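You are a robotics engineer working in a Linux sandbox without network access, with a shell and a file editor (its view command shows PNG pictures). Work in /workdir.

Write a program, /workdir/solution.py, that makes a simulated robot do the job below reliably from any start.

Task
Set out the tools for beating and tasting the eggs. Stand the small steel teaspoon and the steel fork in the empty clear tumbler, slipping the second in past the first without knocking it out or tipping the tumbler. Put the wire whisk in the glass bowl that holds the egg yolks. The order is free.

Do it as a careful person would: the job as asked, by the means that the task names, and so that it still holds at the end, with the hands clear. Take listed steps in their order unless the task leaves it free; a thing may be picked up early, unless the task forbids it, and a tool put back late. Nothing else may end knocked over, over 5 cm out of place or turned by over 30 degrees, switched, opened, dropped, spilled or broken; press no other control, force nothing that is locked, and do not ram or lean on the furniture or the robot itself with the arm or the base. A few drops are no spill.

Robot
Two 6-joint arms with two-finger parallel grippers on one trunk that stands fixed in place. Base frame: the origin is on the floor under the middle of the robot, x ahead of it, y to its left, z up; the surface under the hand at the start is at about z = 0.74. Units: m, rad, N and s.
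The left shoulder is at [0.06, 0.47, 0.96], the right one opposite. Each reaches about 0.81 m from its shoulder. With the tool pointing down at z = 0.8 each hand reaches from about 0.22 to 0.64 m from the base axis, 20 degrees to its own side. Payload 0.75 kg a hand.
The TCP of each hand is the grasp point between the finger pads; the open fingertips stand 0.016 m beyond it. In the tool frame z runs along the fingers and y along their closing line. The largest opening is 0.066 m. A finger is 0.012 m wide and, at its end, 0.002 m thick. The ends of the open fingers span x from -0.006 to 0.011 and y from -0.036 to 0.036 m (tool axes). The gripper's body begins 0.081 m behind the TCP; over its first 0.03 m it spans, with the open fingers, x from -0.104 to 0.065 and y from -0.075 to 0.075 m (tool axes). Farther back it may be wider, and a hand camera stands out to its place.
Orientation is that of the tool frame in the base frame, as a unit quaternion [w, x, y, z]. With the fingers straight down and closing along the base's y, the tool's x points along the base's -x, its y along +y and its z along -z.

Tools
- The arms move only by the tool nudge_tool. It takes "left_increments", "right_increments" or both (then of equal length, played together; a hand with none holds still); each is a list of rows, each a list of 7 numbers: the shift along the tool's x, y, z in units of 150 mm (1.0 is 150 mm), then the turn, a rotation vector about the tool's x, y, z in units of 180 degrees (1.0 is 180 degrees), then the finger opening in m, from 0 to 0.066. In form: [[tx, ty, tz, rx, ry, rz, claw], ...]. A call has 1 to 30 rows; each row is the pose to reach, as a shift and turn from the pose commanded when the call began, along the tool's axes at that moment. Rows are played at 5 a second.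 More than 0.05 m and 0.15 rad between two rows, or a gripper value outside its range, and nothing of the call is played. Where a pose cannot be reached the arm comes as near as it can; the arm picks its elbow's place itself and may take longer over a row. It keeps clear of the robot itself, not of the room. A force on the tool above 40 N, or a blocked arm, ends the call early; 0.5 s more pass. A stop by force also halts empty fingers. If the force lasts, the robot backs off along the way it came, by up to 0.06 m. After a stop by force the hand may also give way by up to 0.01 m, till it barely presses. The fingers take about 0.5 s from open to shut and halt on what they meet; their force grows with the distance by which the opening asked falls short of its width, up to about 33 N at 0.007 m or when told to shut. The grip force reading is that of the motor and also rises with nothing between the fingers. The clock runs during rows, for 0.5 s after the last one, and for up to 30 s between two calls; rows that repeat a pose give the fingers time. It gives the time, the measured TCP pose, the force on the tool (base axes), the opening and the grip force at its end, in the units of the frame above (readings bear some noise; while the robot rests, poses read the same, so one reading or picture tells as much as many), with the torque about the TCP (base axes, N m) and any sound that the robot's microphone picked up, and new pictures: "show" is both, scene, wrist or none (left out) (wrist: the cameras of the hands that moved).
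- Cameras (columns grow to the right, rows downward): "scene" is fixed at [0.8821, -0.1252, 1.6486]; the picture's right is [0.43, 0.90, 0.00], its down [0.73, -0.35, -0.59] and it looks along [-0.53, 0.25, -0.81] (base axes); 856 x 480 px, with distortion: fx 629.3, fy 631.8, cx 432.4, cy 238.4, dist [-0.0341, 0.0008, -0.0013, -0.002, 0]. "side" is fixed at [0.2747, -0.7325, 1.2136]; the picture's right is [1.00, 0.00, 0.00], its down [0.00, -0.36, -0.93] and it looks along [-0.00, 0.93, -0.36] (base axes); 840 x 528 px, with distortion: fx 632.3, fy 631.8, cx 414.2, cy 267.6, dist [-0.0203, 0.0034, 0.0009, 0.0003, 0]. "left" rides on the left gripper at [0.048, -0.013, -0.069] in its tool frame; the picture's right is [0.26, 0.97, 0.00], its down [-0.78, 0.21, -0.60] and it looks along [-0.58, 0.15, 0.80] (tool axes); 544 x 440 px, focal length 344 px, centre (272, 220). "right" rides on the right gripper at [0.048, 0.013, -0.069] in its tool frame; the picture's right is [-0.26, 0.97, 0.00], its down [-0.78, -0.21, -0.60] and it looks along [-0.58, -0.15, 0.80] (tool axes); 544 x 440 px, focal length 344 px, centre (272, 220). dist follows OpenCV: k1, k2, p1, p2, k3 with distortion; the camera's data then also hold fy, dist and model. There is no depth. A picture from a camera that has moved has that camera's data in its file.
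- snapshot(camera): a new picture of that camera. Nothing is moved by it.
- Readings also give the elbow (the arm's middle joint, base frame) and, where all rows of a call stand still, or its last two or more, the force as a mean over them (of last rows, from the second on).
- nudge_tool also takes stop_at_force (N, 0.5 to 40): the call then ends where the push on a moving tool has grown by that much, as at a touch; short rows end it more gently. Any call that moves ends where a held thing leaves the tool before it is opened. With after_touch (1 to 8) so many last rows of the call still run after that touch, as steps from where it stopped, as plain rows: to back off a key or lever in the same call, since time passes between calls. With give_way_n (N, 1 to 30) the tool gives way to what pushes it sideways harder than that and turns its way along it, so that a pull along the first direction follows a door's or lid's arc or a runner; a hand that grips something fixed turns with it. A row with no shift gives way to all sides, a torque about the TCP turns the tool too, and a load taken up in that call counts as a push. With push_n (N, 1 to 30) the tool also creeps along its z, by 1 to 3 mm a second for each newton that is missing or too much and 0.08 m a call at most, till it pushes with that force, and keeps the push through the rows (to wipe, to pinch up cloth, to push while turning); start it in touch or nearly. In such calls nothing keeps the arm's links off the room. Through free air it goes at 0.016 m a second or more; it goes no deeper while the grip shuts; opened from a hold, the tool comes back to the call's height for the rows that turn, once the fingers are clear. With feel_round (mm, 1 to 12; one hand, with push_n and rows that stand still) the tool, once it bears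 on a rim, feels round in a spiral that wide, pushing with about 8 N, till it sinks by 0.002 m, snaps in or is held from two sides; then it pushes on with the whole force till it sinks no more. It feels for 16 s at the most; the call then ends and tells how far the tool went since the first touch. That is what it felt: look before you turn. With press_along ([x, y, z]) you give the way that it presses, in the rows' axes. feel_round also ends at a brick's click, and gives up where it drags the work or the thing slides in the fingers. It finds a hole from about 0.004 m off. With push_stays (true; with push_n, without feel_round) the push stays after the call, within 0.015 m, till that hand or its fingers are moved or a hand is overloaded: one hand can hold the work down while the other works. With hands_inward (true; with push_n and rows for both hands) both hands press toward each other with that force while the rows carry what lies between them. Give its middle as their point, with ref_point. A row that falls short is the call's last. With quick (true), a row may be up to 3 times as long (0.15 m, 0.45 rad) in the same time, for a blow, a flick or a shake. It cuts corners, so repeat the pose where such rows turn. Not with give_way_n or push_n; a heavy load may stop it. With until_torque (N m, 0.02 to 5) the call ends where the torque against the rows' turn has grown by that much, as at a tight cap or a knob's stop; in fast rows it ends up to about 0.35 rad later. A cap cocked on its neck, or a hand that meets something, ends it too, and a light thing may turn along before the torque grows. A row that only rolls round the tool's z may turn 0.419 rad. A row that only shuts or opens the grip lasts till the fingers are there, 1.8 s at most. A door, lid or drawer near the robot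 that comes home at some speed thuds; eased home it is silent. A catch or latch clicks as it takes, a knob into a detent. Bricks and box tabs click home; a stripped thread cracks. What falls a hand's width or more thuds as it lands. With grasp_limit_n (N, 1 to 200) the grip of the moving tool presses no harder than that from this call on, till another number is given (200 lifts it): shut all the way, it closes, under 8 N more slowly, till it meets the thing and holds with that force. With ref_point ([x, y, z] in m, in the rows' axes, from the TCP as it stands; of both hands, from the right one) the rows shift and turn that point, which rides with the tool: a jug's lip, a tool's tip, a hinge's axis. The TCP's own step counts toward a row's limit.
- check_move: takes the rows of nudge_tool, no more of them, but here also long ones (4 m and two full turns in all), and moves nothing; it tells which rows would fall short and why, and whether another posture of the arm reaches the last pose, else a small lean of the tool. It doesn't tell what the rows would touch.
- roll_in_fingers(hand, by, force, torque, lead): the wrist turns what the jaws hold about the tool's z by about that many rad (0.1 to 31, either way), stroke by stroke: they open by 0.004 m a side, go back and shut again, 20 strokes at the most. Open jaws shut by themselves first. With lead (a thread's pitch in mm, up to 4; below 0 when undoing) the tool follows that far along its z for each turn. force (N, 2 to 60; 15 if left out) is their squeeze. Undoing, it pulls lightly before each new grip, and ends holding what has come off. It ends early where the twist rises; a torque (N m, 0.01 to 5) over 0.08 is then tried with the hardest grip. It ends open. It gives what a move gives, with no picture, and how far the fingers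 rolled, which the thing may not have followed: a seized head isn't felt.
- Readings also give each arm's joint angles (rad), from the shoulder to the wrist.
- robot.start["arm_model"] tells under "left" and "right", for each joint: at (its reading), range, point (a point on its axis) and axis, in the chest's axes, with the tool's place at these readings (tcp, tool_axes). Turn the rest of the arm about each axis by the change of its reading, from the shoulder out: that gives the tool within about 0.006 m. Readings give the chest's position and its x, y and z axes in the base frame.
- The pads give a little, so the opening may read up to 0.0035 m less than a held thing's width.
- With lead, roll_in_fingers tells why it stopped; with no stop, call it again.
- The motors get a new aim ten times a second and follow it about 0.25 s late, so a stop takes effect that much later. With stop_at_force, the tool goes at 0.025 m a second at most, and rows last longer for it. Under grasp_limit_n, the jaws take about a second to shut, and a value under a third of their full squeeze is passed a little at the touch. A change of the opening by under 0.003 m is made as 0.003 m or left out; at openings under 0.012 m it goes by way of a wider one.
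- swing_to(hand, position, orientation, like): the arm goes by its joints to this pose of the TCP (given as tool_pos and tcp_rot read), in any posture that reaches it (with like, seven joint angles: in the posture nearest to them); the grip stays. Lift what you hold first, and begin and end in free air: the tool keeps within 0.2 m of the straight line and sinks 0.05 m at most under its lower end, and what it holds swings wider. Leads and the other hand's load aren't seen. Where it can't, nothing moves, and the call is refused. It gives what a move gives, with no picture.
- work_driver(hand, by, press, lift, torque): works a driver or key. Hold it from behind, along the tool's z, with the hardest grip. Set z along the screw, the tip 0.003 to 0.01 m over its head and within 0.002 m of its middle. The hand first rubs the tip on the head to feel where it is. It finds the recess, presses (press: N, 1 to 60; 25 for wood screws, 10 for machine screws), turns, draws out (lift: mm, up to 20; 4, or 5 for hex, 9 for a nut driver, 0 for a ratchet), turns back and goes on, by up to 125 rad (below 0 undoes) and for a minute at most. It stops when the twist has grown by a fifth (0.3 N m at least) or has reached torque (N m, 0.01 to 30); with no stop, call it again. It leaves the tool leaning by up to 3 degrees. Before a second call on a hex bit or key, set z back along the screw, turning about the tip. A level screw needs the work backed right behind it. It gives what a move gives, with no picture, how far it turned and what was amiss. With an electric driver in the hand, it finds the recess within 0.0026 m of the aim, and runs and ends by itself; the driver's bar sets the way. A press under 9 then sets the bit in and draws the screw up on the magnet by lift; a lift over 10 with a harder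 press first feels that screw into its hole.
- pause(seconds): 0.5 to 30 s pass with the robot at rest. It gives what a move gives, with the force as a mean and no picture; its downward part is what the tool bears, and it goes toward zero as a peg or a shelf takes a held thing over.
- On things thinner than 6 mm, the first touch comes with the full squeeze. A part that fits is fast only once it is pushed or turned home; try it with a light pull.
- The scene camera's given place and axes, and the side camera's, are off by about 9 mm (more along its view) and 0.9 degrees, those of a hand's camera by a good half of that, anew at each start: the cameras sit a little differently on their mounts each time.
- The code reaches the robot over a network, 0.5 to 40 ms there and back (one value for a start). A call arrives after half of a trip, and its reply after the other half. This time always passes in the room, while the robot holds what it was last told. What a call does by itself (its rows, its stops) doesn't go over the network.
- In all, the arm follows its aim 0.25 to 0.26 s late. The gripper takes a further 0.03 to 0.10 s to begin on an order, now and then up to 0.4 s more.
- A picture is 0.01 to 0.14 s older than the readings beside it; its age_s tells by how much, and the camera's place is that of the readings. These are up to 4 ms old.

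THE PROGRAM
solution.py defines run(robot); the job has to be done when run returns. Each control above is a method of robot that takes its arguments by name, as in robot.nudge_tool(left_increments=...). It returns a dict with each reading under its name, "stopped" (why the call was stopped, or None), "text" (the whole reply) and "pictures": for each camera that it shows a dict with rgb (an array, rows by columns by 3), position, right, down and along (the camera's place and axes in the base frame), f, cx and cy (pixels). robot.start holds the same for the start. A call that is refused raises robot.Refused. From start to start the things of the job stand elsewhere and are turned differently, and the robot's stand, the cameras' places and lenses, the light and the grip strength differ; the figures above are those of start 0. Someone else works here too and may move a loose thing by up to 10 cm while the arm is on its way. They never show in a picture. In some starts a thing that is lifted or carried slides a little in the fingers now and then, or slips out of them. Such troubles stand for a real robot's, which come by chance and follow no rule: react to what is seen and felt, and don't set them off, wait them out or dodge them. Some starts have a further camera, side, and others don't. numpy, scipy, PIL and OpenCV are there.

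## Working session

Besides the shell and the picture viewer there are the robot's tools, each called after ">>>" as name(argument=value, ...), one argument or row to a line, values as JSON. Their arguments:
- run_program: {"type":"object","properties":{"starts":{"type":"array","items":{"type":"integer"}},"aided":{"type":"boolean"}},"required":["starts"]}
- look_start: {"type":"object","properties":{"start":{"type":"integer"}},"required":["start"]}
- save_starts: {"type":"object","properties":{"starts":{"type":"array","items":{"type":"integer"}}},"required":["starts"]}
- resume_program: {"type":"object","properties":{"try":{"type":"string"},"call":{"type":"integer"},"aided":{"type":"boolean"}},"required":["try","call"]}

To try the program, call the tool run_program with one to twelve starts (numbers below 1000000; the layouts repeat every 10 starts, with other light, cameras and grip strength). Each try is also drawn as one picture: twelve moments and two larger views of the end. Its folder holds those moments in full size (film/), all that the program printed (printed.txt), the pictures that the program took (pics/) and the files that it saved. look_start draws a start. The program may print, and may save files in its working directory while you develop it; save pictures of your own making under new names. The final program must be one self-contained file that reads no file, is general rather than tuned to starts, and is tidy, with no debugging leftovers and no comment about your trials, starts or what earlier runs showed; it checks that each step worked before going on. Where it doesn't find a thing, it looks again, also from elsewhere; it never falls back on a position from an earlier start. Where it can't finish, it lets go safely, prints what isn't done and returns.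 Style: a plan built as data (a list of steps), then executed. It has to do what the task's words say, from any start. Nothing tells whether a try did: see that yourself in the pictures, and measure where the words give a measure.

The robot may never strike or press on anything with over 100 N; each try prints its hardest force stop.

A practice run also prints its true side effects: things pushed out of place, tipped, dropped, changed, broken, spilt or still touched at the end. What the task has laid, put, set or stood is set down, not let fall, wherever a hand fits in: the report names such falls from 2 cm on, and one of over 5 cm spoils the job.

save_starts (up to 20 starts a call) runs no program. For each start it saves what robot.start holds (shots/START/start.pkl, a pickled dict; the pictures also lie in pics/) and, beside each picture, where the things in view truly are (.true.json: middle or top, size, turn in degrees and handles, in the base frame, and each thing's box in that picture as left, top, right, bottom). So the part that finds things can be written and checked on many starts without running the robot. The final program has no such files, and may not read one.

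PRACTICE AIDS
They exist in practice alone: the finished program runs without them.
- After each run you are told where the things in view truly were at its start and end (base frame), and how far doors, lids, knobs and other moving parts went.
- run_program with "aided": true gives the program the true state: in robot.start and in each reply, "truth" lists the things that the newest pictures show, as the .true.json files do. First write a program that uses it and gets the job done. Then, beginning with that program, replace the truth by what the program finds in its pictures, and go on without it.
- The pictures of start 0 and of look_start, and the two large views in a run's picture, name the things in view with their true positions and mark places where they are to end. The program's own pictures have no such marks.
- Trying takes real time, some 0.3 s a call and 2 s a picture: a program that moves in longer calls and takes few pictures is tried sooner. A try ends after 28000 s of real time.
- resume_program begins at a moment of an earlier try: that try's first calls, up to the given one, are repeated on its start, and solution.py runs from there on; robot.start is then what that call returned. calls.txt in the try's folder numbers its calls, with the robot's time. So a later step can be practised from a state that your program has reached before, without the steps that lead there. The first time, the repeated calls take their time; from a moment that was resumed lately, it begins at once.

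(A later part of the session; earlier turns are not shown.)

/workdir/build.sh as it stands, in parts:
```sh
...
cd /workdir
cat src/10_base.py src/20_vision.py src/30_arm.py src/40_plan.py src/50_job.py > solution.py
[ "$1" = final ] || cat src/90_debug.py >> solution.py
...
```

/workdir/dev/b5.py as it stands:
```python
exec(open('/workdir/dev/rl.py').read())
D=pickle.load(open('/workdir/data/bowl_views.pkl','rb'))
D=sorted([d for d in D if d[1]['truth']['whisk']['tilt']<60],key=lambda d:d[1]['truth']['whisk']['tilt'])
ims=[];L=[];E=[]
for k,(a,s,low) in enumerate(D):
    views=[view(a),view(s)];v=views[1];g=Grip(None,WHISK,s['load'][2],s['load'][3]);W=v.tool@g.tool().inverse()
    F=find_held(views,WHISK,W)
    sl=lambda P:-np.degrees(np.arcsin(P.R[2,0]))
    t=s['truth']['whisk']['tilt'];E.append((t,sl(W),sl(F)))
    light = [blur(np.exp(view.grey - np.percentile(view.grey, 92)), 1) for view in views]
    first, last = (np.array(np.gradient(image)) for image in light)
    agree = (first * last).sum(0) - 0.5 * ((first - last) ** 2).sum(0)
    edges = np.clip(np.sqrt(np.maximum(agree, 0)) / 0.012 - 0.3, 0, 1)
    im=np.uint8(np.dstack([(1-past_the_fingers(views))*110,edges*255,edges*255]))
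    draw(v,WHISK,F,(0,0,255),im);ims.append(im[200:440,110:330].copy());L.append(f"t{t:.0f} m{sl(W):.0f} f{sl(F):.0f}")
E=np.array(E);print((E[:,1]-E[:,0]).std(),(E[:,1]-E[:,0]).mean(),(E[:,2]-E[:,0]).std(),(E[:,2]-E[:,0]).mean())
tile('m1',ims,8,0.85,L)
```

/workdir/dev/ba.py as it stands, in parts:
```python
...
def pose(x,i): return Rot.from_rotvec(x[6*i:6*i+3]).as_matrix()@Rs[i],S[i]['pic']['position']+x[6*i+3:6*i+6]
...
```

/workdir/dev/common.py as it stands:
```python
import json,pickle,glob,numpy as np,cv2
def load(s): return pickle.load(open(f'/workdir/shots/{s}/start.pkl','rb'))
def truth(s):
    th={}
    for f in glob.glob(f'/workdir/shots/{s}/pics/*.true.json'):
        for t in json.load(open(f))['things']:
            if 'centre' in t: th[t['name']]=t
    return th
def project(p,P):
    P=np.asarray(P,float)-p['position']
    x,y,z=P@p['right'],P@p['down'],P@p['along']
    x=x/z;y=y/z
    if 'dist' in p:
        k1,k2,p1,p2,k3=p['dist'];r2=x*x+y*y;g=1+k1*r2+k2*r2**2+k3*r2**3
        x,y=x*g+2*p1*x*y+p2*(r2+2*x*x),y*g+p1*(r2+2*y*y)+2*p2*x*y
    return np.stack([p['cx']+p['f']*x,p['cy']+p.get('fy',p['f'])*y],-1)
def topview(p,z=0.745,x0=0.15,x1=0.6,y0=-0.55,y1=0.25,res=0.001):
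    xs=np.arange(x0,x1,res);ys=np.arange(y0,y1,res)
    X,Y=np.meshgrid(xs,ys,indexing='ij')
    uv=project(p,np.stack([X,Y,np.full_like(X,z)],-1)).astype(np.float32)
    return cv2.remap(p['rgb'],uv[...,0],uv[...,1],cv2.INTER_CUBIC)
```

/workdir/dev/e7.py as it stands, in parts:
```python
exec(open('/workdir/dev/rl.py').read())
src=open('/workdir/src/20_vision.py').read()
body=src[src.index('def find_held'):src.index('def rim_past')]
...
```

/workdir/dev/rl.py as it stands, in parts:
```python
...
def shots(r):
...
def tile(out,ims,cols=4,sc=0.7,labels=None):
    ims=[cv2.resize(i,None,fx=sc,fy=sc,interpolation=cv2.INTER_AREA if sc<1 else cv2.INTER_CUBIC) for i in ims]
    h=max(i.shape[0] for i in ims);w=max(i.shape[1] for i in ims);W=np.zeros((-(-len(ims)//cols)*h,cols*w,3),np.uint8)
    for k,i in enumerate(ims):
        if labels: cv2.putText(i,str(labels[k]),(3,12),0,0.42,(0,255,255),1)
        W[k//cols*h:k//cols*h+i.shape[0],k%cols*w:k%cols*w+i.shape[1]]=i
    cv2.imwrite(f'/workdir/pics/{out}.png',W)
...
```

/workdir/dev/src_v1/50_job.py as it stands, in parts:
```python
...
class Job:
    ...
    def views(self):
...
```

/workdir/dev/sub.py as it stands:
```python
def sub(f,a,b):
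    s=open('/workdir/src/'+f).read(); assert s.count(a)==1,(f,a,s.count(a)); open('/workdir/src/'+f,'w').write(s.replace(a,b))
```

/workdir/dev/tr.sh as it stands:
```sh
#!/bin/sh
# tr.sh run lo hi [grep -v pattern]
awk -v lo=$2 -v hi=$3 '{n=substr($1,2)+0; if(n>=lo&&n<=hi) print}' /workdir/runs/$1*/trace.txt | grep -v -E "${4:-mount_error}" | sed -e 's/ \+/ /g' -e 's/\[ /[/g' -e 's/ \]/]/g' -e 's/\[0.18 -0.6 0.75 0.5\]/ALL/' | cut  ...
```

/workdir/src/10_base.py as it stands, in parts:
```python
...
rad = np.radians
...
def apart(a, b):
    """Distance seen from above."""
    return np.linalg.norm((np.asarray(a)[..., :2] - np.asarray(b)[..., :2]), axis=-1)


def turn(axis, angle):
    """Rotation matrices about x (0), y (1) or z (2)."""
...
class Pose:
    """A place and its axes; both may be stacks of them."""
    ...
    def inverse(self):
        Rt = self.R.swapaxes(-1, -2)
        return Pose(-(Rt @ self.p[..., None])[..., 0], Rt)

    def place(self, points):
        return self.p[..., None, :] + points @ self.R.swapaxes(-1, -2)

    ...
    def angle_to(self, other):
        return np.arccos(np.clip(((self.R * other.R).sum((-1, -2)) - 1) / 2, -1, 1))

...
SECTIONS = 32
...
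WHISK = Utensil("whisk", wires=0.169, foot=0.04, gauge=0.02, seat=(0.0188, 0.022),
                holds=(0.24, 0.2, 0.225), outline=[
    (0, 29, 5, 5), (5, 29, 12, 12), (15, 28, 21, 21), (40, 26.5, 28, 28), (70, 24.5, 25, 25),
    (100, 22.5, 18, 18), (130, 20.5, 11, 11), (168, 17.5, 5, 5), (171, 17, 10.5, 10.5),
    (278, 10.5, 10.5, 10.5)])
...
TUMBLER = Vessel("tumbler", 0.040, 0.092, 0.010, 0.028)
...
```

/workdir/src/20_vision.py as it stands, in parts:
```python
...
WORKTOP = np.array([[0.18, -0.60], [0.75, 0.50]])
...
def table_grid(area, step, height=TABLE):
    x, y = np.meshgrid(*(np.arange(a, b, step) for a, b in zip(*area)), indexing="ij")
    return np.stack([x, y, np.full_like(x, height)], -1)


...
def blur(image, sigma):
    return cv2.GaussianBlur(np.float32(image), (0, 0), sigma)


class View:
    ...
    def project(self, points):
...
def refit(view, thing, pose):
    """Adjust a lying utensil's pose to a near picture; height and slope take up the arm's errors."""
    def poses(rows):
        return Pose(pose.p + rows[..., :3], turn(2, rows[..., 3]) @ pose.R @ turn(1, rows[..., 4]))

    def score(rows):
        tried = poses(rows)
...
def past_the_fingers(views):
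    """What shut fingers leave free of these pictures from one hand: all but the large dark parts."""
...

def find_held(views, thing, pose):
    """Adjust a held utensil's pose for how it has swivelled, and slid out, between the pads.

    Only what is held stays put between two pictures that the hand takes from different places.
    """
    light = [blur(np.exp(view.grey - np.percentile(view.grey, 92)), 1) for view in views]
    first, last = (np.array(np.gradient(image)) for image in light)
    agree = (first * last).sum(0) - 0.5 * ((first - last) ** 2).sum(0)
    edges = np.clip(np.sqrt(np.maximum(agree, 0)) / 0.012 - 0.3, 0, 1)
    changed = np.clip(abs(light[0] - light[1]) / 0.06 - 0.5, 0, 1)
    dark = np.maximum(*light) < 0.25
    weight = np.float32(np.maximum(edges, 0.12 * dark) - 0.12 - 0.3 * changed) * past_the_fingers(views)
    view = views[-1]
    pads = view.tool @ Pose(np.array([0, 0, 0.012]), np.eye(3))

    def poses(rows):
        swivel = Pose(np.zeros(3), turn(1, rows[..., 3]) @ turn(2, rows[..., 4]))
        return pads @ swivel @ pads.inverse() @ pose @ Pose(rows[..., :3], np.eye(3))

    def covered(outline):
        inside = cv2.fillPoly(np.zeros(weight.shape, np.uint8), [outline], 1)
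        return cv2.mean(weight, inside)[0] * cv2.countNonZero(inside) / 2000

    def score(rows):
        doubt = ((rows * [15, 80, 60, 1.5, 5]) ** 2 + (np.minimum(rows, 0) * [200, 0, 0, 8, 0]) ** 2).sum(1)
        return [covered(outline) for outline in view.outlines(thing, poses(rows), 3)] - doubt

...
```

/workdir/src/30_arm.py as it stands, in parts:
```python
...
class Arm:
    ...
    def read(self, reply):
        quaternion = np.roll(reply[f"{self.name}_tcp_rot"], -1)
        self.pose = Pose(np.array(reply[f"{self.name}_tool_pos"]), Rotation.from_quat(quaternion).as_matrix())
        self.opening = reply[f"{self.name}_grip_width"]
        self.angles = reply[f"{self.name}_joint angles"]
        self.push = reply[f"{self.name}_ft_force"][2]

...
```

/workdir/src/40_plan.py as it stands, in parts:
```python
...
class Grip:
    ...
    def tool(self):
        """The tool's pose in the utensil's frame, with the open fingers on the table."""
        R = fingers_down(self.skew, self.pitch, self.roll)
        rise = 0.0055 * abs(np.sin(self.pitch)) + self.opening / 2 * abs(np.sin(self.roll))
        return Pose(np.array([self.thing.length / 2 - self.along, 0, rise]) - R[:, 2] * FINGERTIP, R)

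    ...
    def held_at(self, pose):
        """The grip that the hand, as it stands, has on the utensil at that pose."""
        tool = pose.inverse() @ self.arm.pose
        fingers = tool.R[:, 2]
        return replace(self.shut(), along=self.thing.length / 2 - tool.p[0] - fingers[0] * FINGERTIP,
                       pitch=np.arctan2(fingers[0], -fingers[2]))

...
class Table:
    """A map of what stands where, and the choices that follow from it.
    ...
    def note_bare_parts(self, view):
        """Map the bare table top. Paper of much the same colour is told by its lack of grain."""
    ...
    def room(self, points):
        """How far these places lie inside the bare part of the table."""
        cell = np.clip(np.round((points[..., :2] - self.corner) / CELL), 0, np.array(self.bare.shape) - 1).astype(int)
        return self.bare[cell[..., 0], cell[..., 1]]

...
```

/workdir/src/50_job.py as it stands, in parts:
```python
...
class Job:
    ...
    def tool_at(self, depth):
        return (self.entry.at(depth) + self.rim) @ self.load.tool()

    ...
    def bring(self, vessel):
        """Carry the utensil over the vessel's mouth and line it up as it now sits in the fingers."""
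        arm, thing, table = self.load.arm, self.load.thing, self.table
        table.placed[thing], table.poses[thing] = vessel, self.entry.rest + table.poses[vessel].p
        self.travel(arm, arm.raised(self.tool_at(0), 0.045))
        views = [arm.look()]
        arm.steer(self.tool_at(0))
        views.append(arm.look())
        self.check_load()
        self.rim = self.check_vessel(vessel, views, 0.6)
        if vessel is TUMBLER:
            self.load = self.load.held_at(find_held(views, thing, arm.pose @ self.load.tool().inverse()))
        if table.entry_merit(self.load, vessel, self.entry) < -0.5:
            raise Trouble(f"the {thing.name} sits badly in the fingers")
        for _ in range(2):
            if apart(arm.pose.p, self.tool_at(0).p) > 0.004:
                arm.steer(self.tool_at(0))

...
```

```bash
cd /workdir && export OMP_NUM_THREADS=1 && cat > /tmp/p.py <<'EOF'
exec(open('/workdir/dev/sub.py').read())
sub('20_vision.py','''def find_held(views, thing, pose):
    """Adjust a held utensil's pose for how it has swivelled, and slid out, between the pads.

    Only what is held stays put between two pictures that the hand takes from different places.
    """
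    light = [blur(np.exp(view.grey - np.percentile(view.grey, 92)), 1) for view in views]
    first, last = (np.array(np.gradient(image)) for image in light)
    agree = (first * last).sum(0) - 0.5 * ((first - last) ** 2).sum(0)
    edges = np.clip(np.sqrt(np.maximum(agree, 0)) / 0.012 - 0.3, 0, 1)
''','''def staying_put(first, last, scale):
    """0 to 1 for the features that two pictures share; those of a held thing stay put as the hand moves."""
    agree = (first * last - 0.5 * (first - last) ** 2).sum(0)
    return np.clip(np.sqrt(np.maximum(agree, 0)) / scale - 0.3, 0, 1)


def swivelled(tool, pose, droop, aside):
    """A held utensil's pose once it has turned so far between the pads."""
    pads = tool @ Pose(np.array([0, 0, 0.012]), np.eye(3))
    return pads @ Pose(np.zeros(3), turn(1, droop) @ turn(2, aside)) @ pads.inverse() @ pose


def find_held_whisk(views, pose):
    """Adjust the held whisk's pose for how it has drooped, by the thin lines of its head."""
    wires = staying_put(*([blur(view.grey, 0.8) - blur(view.grey, 2)] * np.ones((1, 1, 1)) for view in views), 0.03)
    weight, view = (wires - 0.16) * past_the_fingers(views), views[-1]

    def score(angles):
        spine = swivelled(view.tool, pose, *angles).place(WHISK.spine)[:SECTIONS]
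        head = np.zeros(weight.shape, np.uint8)
        for uv, pixel, wide, wiry in zip(view.project(spine), view.pixel(spine), WHISK.wide, WHISK.wiry):
            cv2.circle(head, np.int32(uv).tolist(), int(wide / pixel), int(wiry), -1)
        return weight[head > 0].sum() - 1000 * angles[0] ** 2

    return swivelled(view.tool, pose, *max(product(rad(np.arange(-9, 24)), rad([-2, 0, 2])), key=score))


def find_held(views, thing, pose):
    """Adjust a held utensil's pose for how it has swivelled, and slid out, between the pads."""
    if thing is WHISK:
        return find_held_whisk(views, pose)
    light = [blur(np.exp(view.grey - np.percentile(view.grey, 92)), 1) for view in views]
    edges = staying_put(*(np.array(np.gradient(image)) for image in light), 0.012)
''')
sub('20_vision.py','''([blur(view.grey, 0.8) - blur(view.grey, 2)] * np.ones((1, 1, 1)) for view in views)''','''((blur(view.grey, 0.8) - blur(view.grey, 2))[None] for view in views)''')
sub('20_vision.py','''    pads = view.tool @ Pose(np.array([0, 0, 0.012]), np.eye(3))

    def poses(rows):
        swivel = Pose(np.zeros(3), turn(1, rows[..., 3]) @ turn(2, rows[..., 4]))
        return pads @ swivel @ pads.inverse() @ pose @ Pose(rows[..., :3], np.eye(3))
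''','''
    def poses(rows):
        return swivelled(view.tool, pose, rows[..., 3], rows[..., 4]) @ Pose(rows[..., :3], np.eye(3))
''')
sub('50_job.py','''        if vessel is TUMBLER:
            self.load = self.load.held_at(find_held(views, thing, arm.pose @ self.load.tool().inverse()))
''','''        self.load = self.load.held_at(find_held(views, thing, arm.pose @ self.load.tool().inverse()))
''')
sub('50_job.py','''            if apart(arm.pose.p, self.tool_at(0).p) > 0.004:
''','''            if apart(arm.pose.p, self.tool_at(0).p) > 0.004 or arm.pose.angle_to(self.tool_at(0)) > rad(4):
''')
EOF
python3 /tmp/p.py; python3 dev/b5.py; sh dev/tr.sh 025_start45 112 140 'mount_error|travel|find_vessel|refit|steer|identify|look_at' | cut -c1-200;  echo; sh dev/tr.sh 025_start47 245 290 'mount_error|travel|find_vessel|refit|steer|look_at|survey|attempt|best_entry|shows_y|sight|ALL' | cut -c1-170
```

```text
4.329300751293198 -2.098833218973562 1.6598276768390425 -1.2531262618431556
[112 184s] TRUE teaspoon [0.321, 0.084, 0.808] yaw -129.0 tilt 56
[112 184s] TRUE fork [0.297, 0.079, 0.868] yaw -48.0 tilt 68
[113 185s] TRUE teaspoon [0.321, 0.088, 0.81] yaw -137.0 tilt 58
[113 185s] TRUE fork [0.299, 0.08, 0.854] yaw -48.0 tilt 68
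[114 186s] TRUE teaspoon [0.317, 0.092, 0.812] yaw -135.0 tilt 63
[114 186s] TRUE fork [0.301, 0.079, 0.846] yaw -46.0 tilt 68
[114 186s] release(tumbler)
[115 187s] TRUE teaspoon [0.315, 0.093, 0.813] yaw -136.0 tilt 73
[115 187s] TRUE fork [0.293, 0.086, 0.83] yaw -35.0 tilt 58
[115 187s] right.set_fingers p=[0.302 0.088 0.901] lag=[-1. -1. 2.] w=0.034 F=[-2.6, -2.2, 4.5] (0.034)
[117 191s] right.set_fingers p=[0.338 0.046 0.932] lag=[-2. 0. -18.] w=0.066 F=[10.6, 12.0, -5.5] (0.066)
[118 191s] find_leaning(fork, tumbler, [0.328 0.071 0.838], -0.873) -> (0.690, <[0.305 0.088 0.848] yaw-35 sl-59>) [0.5s]
[118 191s] find_leaning(teaspoon, tumbler, [0.328 0.071 0.838], -2.614) -> (0.664, <[0.354 0.075 0.824] yaw-158 sl-76>) [0.4s]
[118 191s] attempt(whisk, bowl of yolks)
[118 191s] survey()
[120 197s] direct(whisk, bowl of yolks, <[0.341 -0.229 0.74] yaw-0 sl0>) -> (-2.988, G(left whisk s=0.240 a=32 r=0 k=-10)) [0.1s]
[120 197s] stopover(whisk, bowl of yolks, ((0.877, G(right whisk s=0.200 a=-12 r=0 k=0)), ) -> (-0.607, G(right whisk s=0.200 a=-25 r=0 k=0), <[0.48 -0.05 0.74] yaw-75 sl0>) [0.1s]
[120 197s] direct(whisk, bowl of yolks, <[0.48 -0.05 0.74] yaw-75 sl0>) -> (-0.570, G(left whisk s=0.240 a=2 r=0 k=10)) [0.1s]
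[120 197s] PRINT whisk: no hand gets at the whisk
[120 197s] attempt(whisk, bowl of yolks)
[120 197s] survey()
[123 204s] find_leaning(fork, tumbler, [0.315 -0.244 0.838], -0.612) -> (0.570, <[0.273 -0.22 0.848] yaw-27 sl-81>) [0.5s]
[123 204s] find_leaning(teaspoon, tumbler, [0.315 -0.244 0.838], -2.750) -> (0.480, <[0.336 -0.216 0.822] yaw-173 sl-80>) [0.4s]
[123 204s] direct(whisk, bowl of yolks, <[0.341 -0.229 0.74] yaw-0 sl0>) -> (-2.988, G(left whisk s=0.240 a=32 r=0 k=-10)) [0.1s]
[123 204s] stopover(whisk, bowl of yolks, ((0.877, G(right whisk s=0.200 a=-12 r=0 k=0)), ) -> (-0.608, G(right whisk s=0.200 a=-25 r=0 k=0), <[0.48 -0.05 0.74] yaw-75 sl0>) [0.1s]
[123 204s] direct(whisk, bowl of yolks, <[0.48 -0.05 0.74] yaw-75 sl0>) -> (-0.572, G(left whisk s=0.240 a=2 r=0 k=10)) [0.1s]
[123 204s] PRINT whisk: no hand gets at the whisk
[123 204s] attempt(whisk, bowl of yolks)
[123 204s] survey()
[127 215s] find_leaning(fork, tumbler, [0.318 -0.244 0.836], -0.612) -> (0.460, <[0.281 -0.224 0.829] yaw3 sl-61>) [0.4s]
[127 215s] find_leaning(teaspoon, tumbler, [0.318 -0.244 0.836], -2.750) -> (0.360, <[0.34 -0.234 0.808] yaw161 sl-59>) [0.4s]
[127 215s] direct(whisk, bowl of yolks, <[0.341 -0.229 0.74] yaw-0 sl0>) -> (-2.988, G(left whisk s=0.240 a=32 r=0 k=-10)) [0.1s]
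[127 215s] stopover(whisk, bowl of yolks, ((0.877, G(right whisk s=0.200 a=-12 r=0 k=0)), ) -> (-0.562, G(right whisk s=0.200 a=-25 r=12 k=0), <[0.48 -0.025 0.74] yaw-90 sl0>) [0.1s]
[127 215s] direct(whisk, bowl of yolks, <[0.48 -0.025 0.74] yaw-90 sl0>) -> (0.454, G(left whisk s=0.240 a=32 r=0 k=-10)) [0.1s]
[127 215s] PRINT whisk: no hand gets at the whisk
[127 215s] attempt(whisk, bowl of yolks)
[127 215s] survey()
[131 226s] find_leaning(fork, tumbler, [0.32 -0.244 0.835], -0.612) -> (0.466, <[0.28 -0.221 0.845] yaw-24 sl-81>) [0.4s]
[131 226s] find_leaning(teaspoon, tumbler, [0.32 -0.244 0.835], -2.750) -> (0.368, <[0.309 -0.229 0.813] yaw-1 sl-53>) [0.4s]
[131 226s] direct(whisk, bowl of yolks, <[0.341 -0.229 0.74] yaw-0 sl0>) -> (-2.988, G(left whisk s=0.240 a=32 r=0 k=-10)) [0.1s]
[131 226s] stopover(whisk, bowl of yolks, ((0.877, G(right whisk s=0.200 a=-12 r=0 k=0)), ) -> (-0.608, G(right whisk s=0.200 a=-25 r=0 k=0), <[0.48 -0.05 0.74] yaw-75 sl0>) [0.1s]
[131 226s] direct(whisk, bowl of yolks, <[0.48 -0.05 0.74] yaw-75 sl0>) -> (-0.571, G(left whisk s=0.240 a=2 r=0 k=10)) [0.1s]
[131 226s] PRINT whisk: no hand gets at the whisk
[131 226s] attempt(whisk, bowl of yolks)
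[131 226s] survey()
[135 236s] find_leaning(fork, tumbler, [0.439 -0.183 0.847], -0.612) -> (0.369, <[0.425 -0.22 0.855] yaw74 sl-74>) [0.5s]
[135 236s] find_leaning(teaspoon, tumbler, [0.439 -0.183 0.847], -2.750) -> (0.201, <[0.458 -0.186 0.825] yaw-146 sl-60>) [0.4s]
[135 236s] direct(whisk, bowl of yolks, <[0.341 -0.229 0.74] yaw-0 sl0>) -> (-2.988, G(left whisk s=0.240 a=32 r=0 k=-10)) [0.1s]
[135 236s] stopover(whisk, bowl of yolks, ((0.877, G(right whisk s=0.200 a=-12 r=0 k=0)), ) -> (-0.291, G(right whisk s=0.200 a=-25 r=12 k=0), <[0.48 -0.05 0.74] yaw-90 sl0>) [0.2s]
[135 236s] direct(whisk, bowl of yolks, <[0.48 -0.05 0.74] yaw-90 sl0>) -> (0.148, G(left whisk s=0.240 a=32 r=0 k=-10)) [0.1s]
[135 236s] grasp(G(right whisk s=0.200 a=-25 r=12 k=0))
[137 241s] align whisk None offset [-5. -10. 0.]

[246 387s] TRUE whisk [0.435, -0.089, 0.767] yaw -99.0 tilt 3
[247 387s] right.touch_down p=[0.45 -0.046 0.766] lag=[-2. -1. 4.] w=0.0192 F=[-9.5, -7.9, 6.2] (0.761, 0.035)
[248 389s] TRUE whisk [0.436, -0.089, 0.767] yaw -99.0 tilt 0
[248 389s] right.set_fingers p=[0.45 -0.047 0.765] lag=[-2. -2. 3.] w=0.045 F=[-6.0, -5.2, 3.4] (0.045)
[253 400s] align bowl of yolks None offset [-1. 0. 0.]
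[253 400s] grasp(G(left whisk s=0.240 a=32 r=0 k=0))
[255 405s] identify((whisk), [0.262 -0.246 0.602 0.094]) -> {whisk:(0.782, <[0.437 -0.083 0.744] yaw-98 sl0>)} [0.8s]
[255 405s] align whisk None offset [3. -7. 0.]
[255 405s] PRINT whisk: the whisk does not lie as expected
[257 411s] identify((whisk), ALL) -> {} [0.9s]
[259 416s] identify((whisk), ALL) -> {whisk:(0.730, <[0.445 -0.07 0.734] yaw-104 sl0>)} [0.8s]
[259 416s] direct(whisk, bowl of yolks, <[0.437 -0.083 0.74] yaw-98 sl0>) -> (-0.132, G(left whisk s=0.240 a=32 r=0 k=-10)) [0.1s]
[259 416s] stopover(whisk, bowl of yolks, ((-0.158, G(left whisk s=0.225 a=40 r=-12 k=0)),) -> (0.042, G(left whisk s=0.225 a=40 r=-12 k=0), <[0.43 -0.075 0.74] yaw-105 s
[259 416s] direct(whisk, bowl of yolks, <[0.43 -0.075 0.74] yaw-105 sl0>) -> (0.124, G(left whisk s=0.240 a=32 r=0 k=-10)) [0.1s]
[259 416s] grasp(G(left whisk s=0.225 a=40 r=-12 k=0))
[262 427s] identify((whisk), [0.267 -0.253 0.607 0.087]) -> {whisk:(0.804, <[0.433 -0.112 0.741] yaw-99 sl0>)} [0.8s]
[262 427s] align whisk None offset [3. -7. 0.]
[262 427s] PRINT whisk: the whisk does not lie as expected
[264 432s] identify((whisk), ALL) -> {} [0.9s]
[266 438s] identify((whisk), ALL) -> {whisk:(0.733, <[0.447 -0.07 0.738] yaw-105 sl0>)} [0.8s]
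[266 438s] direct(whisk, bowl of yolks, <[0.433 -0.112 0.74] yaw-99 sl0>) -> (-0.473, G(left whisk s=0.240 a=32 r=0 k=-10)) [0.1s]
[266 438s] stopover(whisk, bowl of yolks, ((0.121, G(right whisk s=0.200 a=-25 r=-12 k=0))) -> (0.090, G(right whisk s=0.200 a=-25 r=-12 k=0), <[0.33 -0.275 0.74] yaw-75 
[266 438s] direct(whisk, bowl of yolks, <[0.33 -0.275 0.74] yaw-75 sl0>) -> (0.090, G(left whisk s=0.240 a=32 r=0 k=0)) [0.1s]
[266 438s] grasp(G(right whisk s=0.200 a=-25 r=-12 k=0))
[269 448s] identify((whisk), [0.263 -0.282 0.603 0.058]) -> {whisk:(0.758, <[0.431 -0.05 0.736] yaw-103 sl0>)} [0.8s]
[269 448s] align whisk None offset [3. -7. 0.]
[269 448s] PRINT whisk: the whisk does not lie as expected
[271 454s] identify((whisk), ALL) -> {} [1.0s]
[273 460s] identify((whisk), ALL) -> {whisk:(0.723, <[0.464 -0.066 0.738] yaw-104 sl0>)} [0.8s]
[273 460s] direct(whisk, bowl of yolks, <[0.431 -0.05 0.74] yaw-103 sl0>) -> (0.199, G(left whisk s=0.240 a=32 r=0 k=0)) [0.1s]
[273 460s] stopover(whisk, bowl of yolks, ((0.108, G(left whisk s=0.225 a=40 r=-12 k=0)), ) -> (0.296, G(left whisk s=0.225 a=40 r=-12 k=0), <[0.43 -0.05 0.74] yaw-105 sl
[277 470s] align bowl of yolks None offset [0. 2. 0.]
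[277 470s] grasp(G(left whisk s=0.240 a=32 r=0 k=0))
[279 474s] identify((whisk), [0.257 -0.211 0.597 0.129]) -> {whisk:(0.722, <[0.437 -0.11 0.744] yaw-98 sl0>)} [0.8s]
[279 474s] align whisk None offset [0. 2. 0.]
[279 474s] PRINT whisk: the whisk does not lie as expected
[281 479s] identify((whisk), ALL) -> {} [0.9s]
[283 485s] identify((whisk), ALL) -> {whisk:(0.690, <[0.48 -0.017 0.749] yaw-105 sl0>)} [0.7s]
[285 488s] identify((whisk), ALL) -> {whisk:(0.819, <[0.433 -0.081 0.742] yaw-104 sl0>)} [0.7s]
[285 488s] direct(whisk, bowl of yolks, <[0.437 -0.11 0.74] yaw-98 sl0>) -> (-0.437, G(left whisk s=0.240 a=32 r=0 k=-10)) [0.1s]
[285 488s] stopover(whisk, bowl of yolks, ((0.243, G(right whisk s=0.200 a=-25 r=-12 k=-12) -> (0.152, G(right whisk s=0.200 a=-25 r=-12 k=-12), <[0.305 -0.25 0.74] yaw-7
[285 488s] direct(whisk, bowl of yolks, <[0.305 -0.25 0.74] yaw-75 sl0>) -> (0.152, G(left whisk s=0.240 a=22 r=0 k=0)) [0.1s]
[285 488s] grasp(G(right whisk s=0.200 a=-25 r=-12 k=-12))
[288 499s] identify((whisk), [0.267 -0.28 0.607 0.06]) -> {whisk:(0.796, <[0.421 -0.094 0.743] yaw-103 sl0>)} [0.8s]
[288 499s] align whisk None offset [0. 2. 0.]
[289 501s] right.set_fingers p=[0.468 -0.017 0.874] lag=[0. -3. 3.] w=0.045 F=[-3.1, -3.1, 3.5] (0.045)
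```

```bash
cd /workdir && sh dev/tr.sh 025_start40 0 21 'mount_error|find_vessel|refit|steer|identify|look_at|best_entry' | cut -c1-150 | tail -12;  echo; sh dev/tr.sh 025_start48 58 66 'mount_error|find_vessel|refit|steer|identify|look_at|best_entry' | cut -c1-150; grep -m1 "TRUE fork" runs/025_start48/trace.txt
```

```text
[3 5s] travel(left, <[0.3 0.52 1.08] yaw180 sl-0>)
[5 9s] travel(right, <[0.355 -0.108 0.986] yaw-85 sl-0>)
[7 16s] travel(right, <[0.36 -0.211 0.986] yaw-90 sl-0>)
[9 21s] direct(teaspoon, tumbler, <[0.339 0.063 0.74] yaw95 sl0>) -> (0.917, G(right teaspoon s=0.113 a=12 r=0 k=0)) [0.2s]
[9 21s] sight(G(right teaspoon s=0.113 a=12 r=0 k=0), tumbler)
[9 21s] travel(right, <[0.408 0.059 0.962] yaw80 sl61>)
[13 33s] align tumbler None offset [-21. -13. 0.]
[13 33s] grasp(G(right teaspoon s=0.113 a=12 r=0 k=0))
[13 33s] travel(right, <[0.326 -0.046 0.867] yaw-85 sl-12>)
[16 40s] align teaspoon None offset [-13. -25. 0.]
[19 45s] TRUE fork [0.36, -0.086, 0.751] yaw 13.0 tilt 1
[20 46s] TRUE fork [0.403, -0.08, 0.751] yaw 12.0 tilt 0

[63 94s] TRUE fork [0.387, -0.105, 0.751] yaw 1.0 tilt 0
[0 0s]    TRUE fork [0.44, -0.12, 0.751] yaw 0.0 tilt 0
```

```bash
cd /workdir && export OMP_NUM_THREADS=1 && (python3 dev/t5.py n 0 1 2 3 4 5 6 7 8 9 > /tmp/n.txt & python3 dev/t5.py wf 0 1 2 3 4 5 6 7 8 9 > /tmp/wf.txt; wait); for f in n wf; do echo $f; awk '{printf "%s%s:%s%s ", ($1!=p?"\n"$1" ":""), $2, $3, ($0~/relay/?"R":""); p=$1}' /tmp/$f.txt; echo; done; cat > /tmp/v.py <<'EOF'
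exec(open('/workdir/dev/rl.py').read())
ims=[];L=[]
for r,n in(('025_start45',120),('024_start35',100),('025_start47',257),('025_start47',215)):
    s=min([s for s in shots(r) if s['cam']=='scene' and s['stack'][-1:]==['survey']],key=lambda s:abs(s['n']-n));v=view(s);T=Table([]);T.note_bare_parts(v)
    G=table_grid(WORKTOP,0.002);uv=v.project(G);im=cv2.remap(v.bgr,np.float32(uv),None,cv2.INTER_LINEAR)
    im=np.uint8(np.clip(im*(190/np.percentile(im,90)),0,255))
    c,_=cv2.findContours(np.uint8(T.room(G)>0.003),cv2.RETR_LIST,cv2.CHAIN_APPROX_NONE);cv2.drawContours(im,c,-1,(0,0,255),1)
    ims.append(im);L.append(r[9:]+f" {s['n']} {s['offset']}")
tile('m1',ims,2,1.0,L)
EOF
rm -f pics/m1.png; python3 /tmp/v.py
```

```text
n
teasp:0.96 fork:0.84 whisk:0.89R 
1 teasp:0.96 fork:0.88 whisk:0.31R 
2 teasp:0.94R fork:0.88 whisk:0.32R 
3 teasp:0.64 fork:0.68 whisk:0.94R 
4 teasp:0.96R fork:0.53 whisk:0.48R 
5 teasp:0.89 fork:0.68 whisk:0.30R 
6 teasp:0.96R fork:0.88 whisk:0.30R 
7 teasp:0.89 fork:0.88 whisk:0.43R 
8 teasp:0.96R fork:0.84 whisk:0.66R 
9 teasp:0.57 fork:0.93R whisk:0.84R 
wf
whisk:0.48R teasp:0.96 fork:0.84 
1 whisk:-4.02R teasp:0.96 fork:0.88 
2 whisk:0.43R teasp:0.94R fork:0.88 
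3 whisk:0.82R teasp:0.64 fork:0.68 
4 whisk:-0.51R teasp:0.96R fork:0.53 
5 whisk:-0.07R teasp:0.89 fork:0.68 
6 whisk:-0.40R teasp:0.96R fork:0.88 
7 whisk:0.24R teasp:0.89 fork:0.88 
8 whisk:0.57R teasp:0.96R fork:0.84 
9 whisk:0.94R teasp:0.57 fork:0.93R 
```

View /workdir/pics/m1.png

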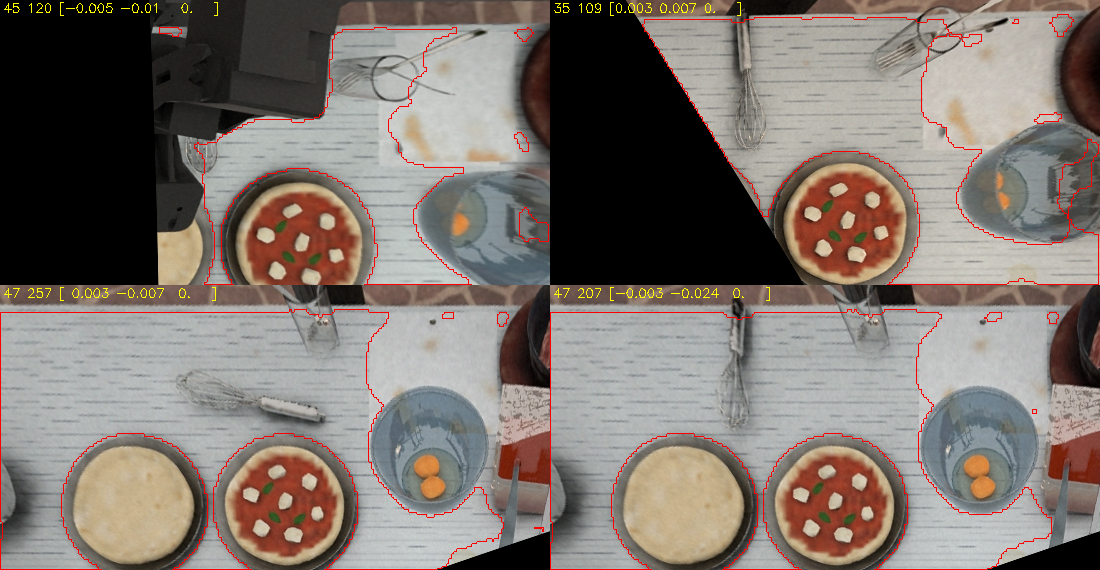

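```bash
cd /workdir; wc -l src/*; cat build.sh; cat src/10_base.py
```

```text
  151 src/10_base.py
  460 src/20_vision.py
  173 src/30_arm.py
  302 src/40_plan.py
  392 src/50_job.py
  125 src/90_debug.py
 1603 total
#!/bin/sh
cd /workdir
cat src/10_base.py src/20_vision.py src/30_arm.py src/40_plan.py src/50_job.py > solution.py
[ "$1" = final ] || cat src/90_debug.py >> solution.py
python3 -m py_compile solution.py && wc -l solution.py
"""Stand the teaspoon and the fork in the tumbler, and put the whisk in the bowl of yolks."""
from collections import Counter
from contextlib import suppress
from dataclasses import dataclass, replace
from itertools import combinations, product, takewhile

import cv2
import numpy as np
from scipy.spatial.transform import Rotation

# ---------------------------------------------------------------- geometry

TABLE = 0.74
UP = np.array([0.0, 0.0, 1.0])
rad = np.radians


def unit(v):
    return v / np.maximum(np.linalg.norm(v, axis=-1, keepdims=True), 1e-9)


def heading(angle):
    return np.stack([np.cos(angle), np.sin(angle), np.zeros_like(angle)], -1)


def bearing(v):
    return np.arctan2(v[..., 1], v[..., 0])


def wrap(angle):
    return (angle + np.pi) % (2 * np.pi) - np.pi


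def apart(a, b):
    """Distance seen from above."""
    return np.linalg.norm((np.asarray(a)[..., :2] - np.asarray(b)[..., :2]), axis=-1)


def turn(axis, angle):
    """Rotation matrices about x (0), y (1) or z (2)."""
    i, j = (axis + 1) % 3, (axis + 2) % 3
    R = np.zeros(np.shape(angle) + (3, 3))
    R[..., axis, axis] = 1
    R[..., i, i] = R[..., j, j] = np.cos(angle)
    R[..., j, i] = np.sin(angle)
    R[..., i, j] = -R[..., j, i]
    return R


@dataclass
class Pose:
    """A place and its axes; both may be stacks of them."""
    p: np.ndarray
    R: np.ndarray

    def __matmul__(self, other):
        return Pose(self.p + (self.R @ other.p[..., None])[..., 0], self.R @ other.R)

    def __add__(self, shift):
        return Pose(self.p + shift, self.R)

    def inverse(self):
        Rt = self.R.swapaxes(-1, -2)
        return Pose(-(Rt @ self.p[..., None])[..., 0], Rt)

    def place(self, points):
        return self.p[..., None, :] + points @ self.R.swapaxes(-1, -2)

    def steps_to(self, goal, count):
        """So many poses along the straight way to the goal, which is the last."""
        twist = Rotation.from_matrix(self.R.T @ goal.R).as_rotvec()
        return [Pose(self.p + (goal.p - self.p) * t, self.R @ Rotation.from_rotvec(twist * t).as_matrix())
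                for t in np.arange(1, count + 1) / count]

    def angle_to(self, other):
        return np.arccos(np.clip(((self.R * other.R).sum((-1, -2)) - 1) / 2, -1, 1))

    def near(self, other, within):
        return apart(self.p, other.p) < within and self.angle_to(other) < 0.3


def stack(poses):
    return Pose(np.array([pose.p for pose in poses]), np.array([pose.R for pose in poses]))


# ---------------------------------------------------------------- the things of the job

SECTIONS = 32


class Utensil:
    """A steel tool. Its frame lies on the table under its middle, with x toward its head.

    The outline gives, in mm: distance from the tip, height, half width, half thickness.
    Counted from the tip, it is made of wires up to `wires` and stands on `foot` in a vessel.
    Of `holds`, the first is the place to hold it by for putting it into a vessel; the others
    are for just moving it, the best first. `gauge` is the width of its handle, and `seat` the
    range of finger openings that tell of a sound grip at the first hold.
    """
    height = 0.0

    def __init__(self, name, wires, foot, gauge, seat, holds, outline):
        self.name, self.wires, self.foot = name, wires, foot
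        self.gauge, self.seat, self.holds = gauge, seat, holds
        self.outline = np.array(outline) / 1000
        self.length = self.outline[-1, 0]
        along = np.linspace(0.002, self.length - 0.002, SECTIONS)
        self.along = np.r_[along, -0.003, -0.008, self.length + 0.003, self.length + 0.008]
        inside = np.clip(self.along, 0.002, self.length - 0.002)
        self.spine = self.point(self.along)
        self.wide, self.thick = (np.interp(inside, *self.outline.T[[0, k]]) for k in (2, 3))
        self.wiry = self.along < wires

    def point(self, along):
        height = np.interp(along, *self.outline.T[:2])
        return np.stack([self.length / 2 - along, np.zeros_like(height), height], -1)


TEASPOON = Utensil("teaspoon", wires=-1, foot=0.002, gauge=0.008, seat=(0.004, 0.0095),
                   holds=(0.113, 0.068, 0.085, 0.056, 0.113, 0.128), outline=[
    (0, 9, 2, 1), (4, 9, 8, 2), (11, 8, 12.5, 4), (22, 7, 14.5, 6), (33, 9, 12.5, 5),
    (40, 11, 8, 3), (46, 13, 2.5, 1), (55, 12.5, 2, 1), (100, 5, 4, 1), (115, 2.7, 4.5, 1),
    (135, 1.5, 4.3, 1), (140, 1.5, 2, 1)])
FORK = Utensil("fork", wires=0.046, foot=0.002, gauge=0.009, seat=(0.004, 0.0103),
               holds=(0.15, 0.105, 0.125, 0.092, 0.15, 0.182), outline=[
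    (0, 21, 11, 1), (20, 7, 12, 1), (38, 1.5, 12.5, 1), (48, 2, 12.5, 1), (60, 5, 11, 1),
    (70, 9, 7, 1), (83, 12.5, 3, 1.3), (95, 12, 3, 1.3), (125, 7.5, 4.3, 1.3),
    (150, 4.5, 5.2, 1.3), (180, 2, 5.7, 1.3), (195, 2, 4, 1.3)])
WHISK = Utensil("whisk", wires=0.169, foot=0.04, gauge=0.02, seat=(0.0188, 0.022),
                holds=(0.24, 0.2, 0.225), outline=[
    (0, 29, 5, 5), (5, 29, 12, 12), (15, 28, 21, 21), (40, 26.5, 28, 28), (70, 24.5, 25, 25),
    (100, 22.5, 18, 18), (130, 20.5, 11, 11), (168, 17.5, 5, 5), (171, 17, 10.5, 10.5),
    (278, 10.5, 10.5, 10.5)])


@dataclass(frozen=True)
class Vessel:
    """A round vessel; its place is the middle of its rim.

    A utensil's foot rests `floor` over the table in it, and at most `play` from the middle.
    """
    name: str
    radius: float
    height: float
    floor: float
    play: float


TUMBLER = Vessel("tumbler", 0.040, 0.092, 0.010, 0.028)
BOWL = Vessel("bowl of yolks", 0.103, 0.085, 0.036, 0.06)
UTENSILS, VESSELS = (TEASPOON, FORK, WHISK), (TUMBLER, BOWL)
```

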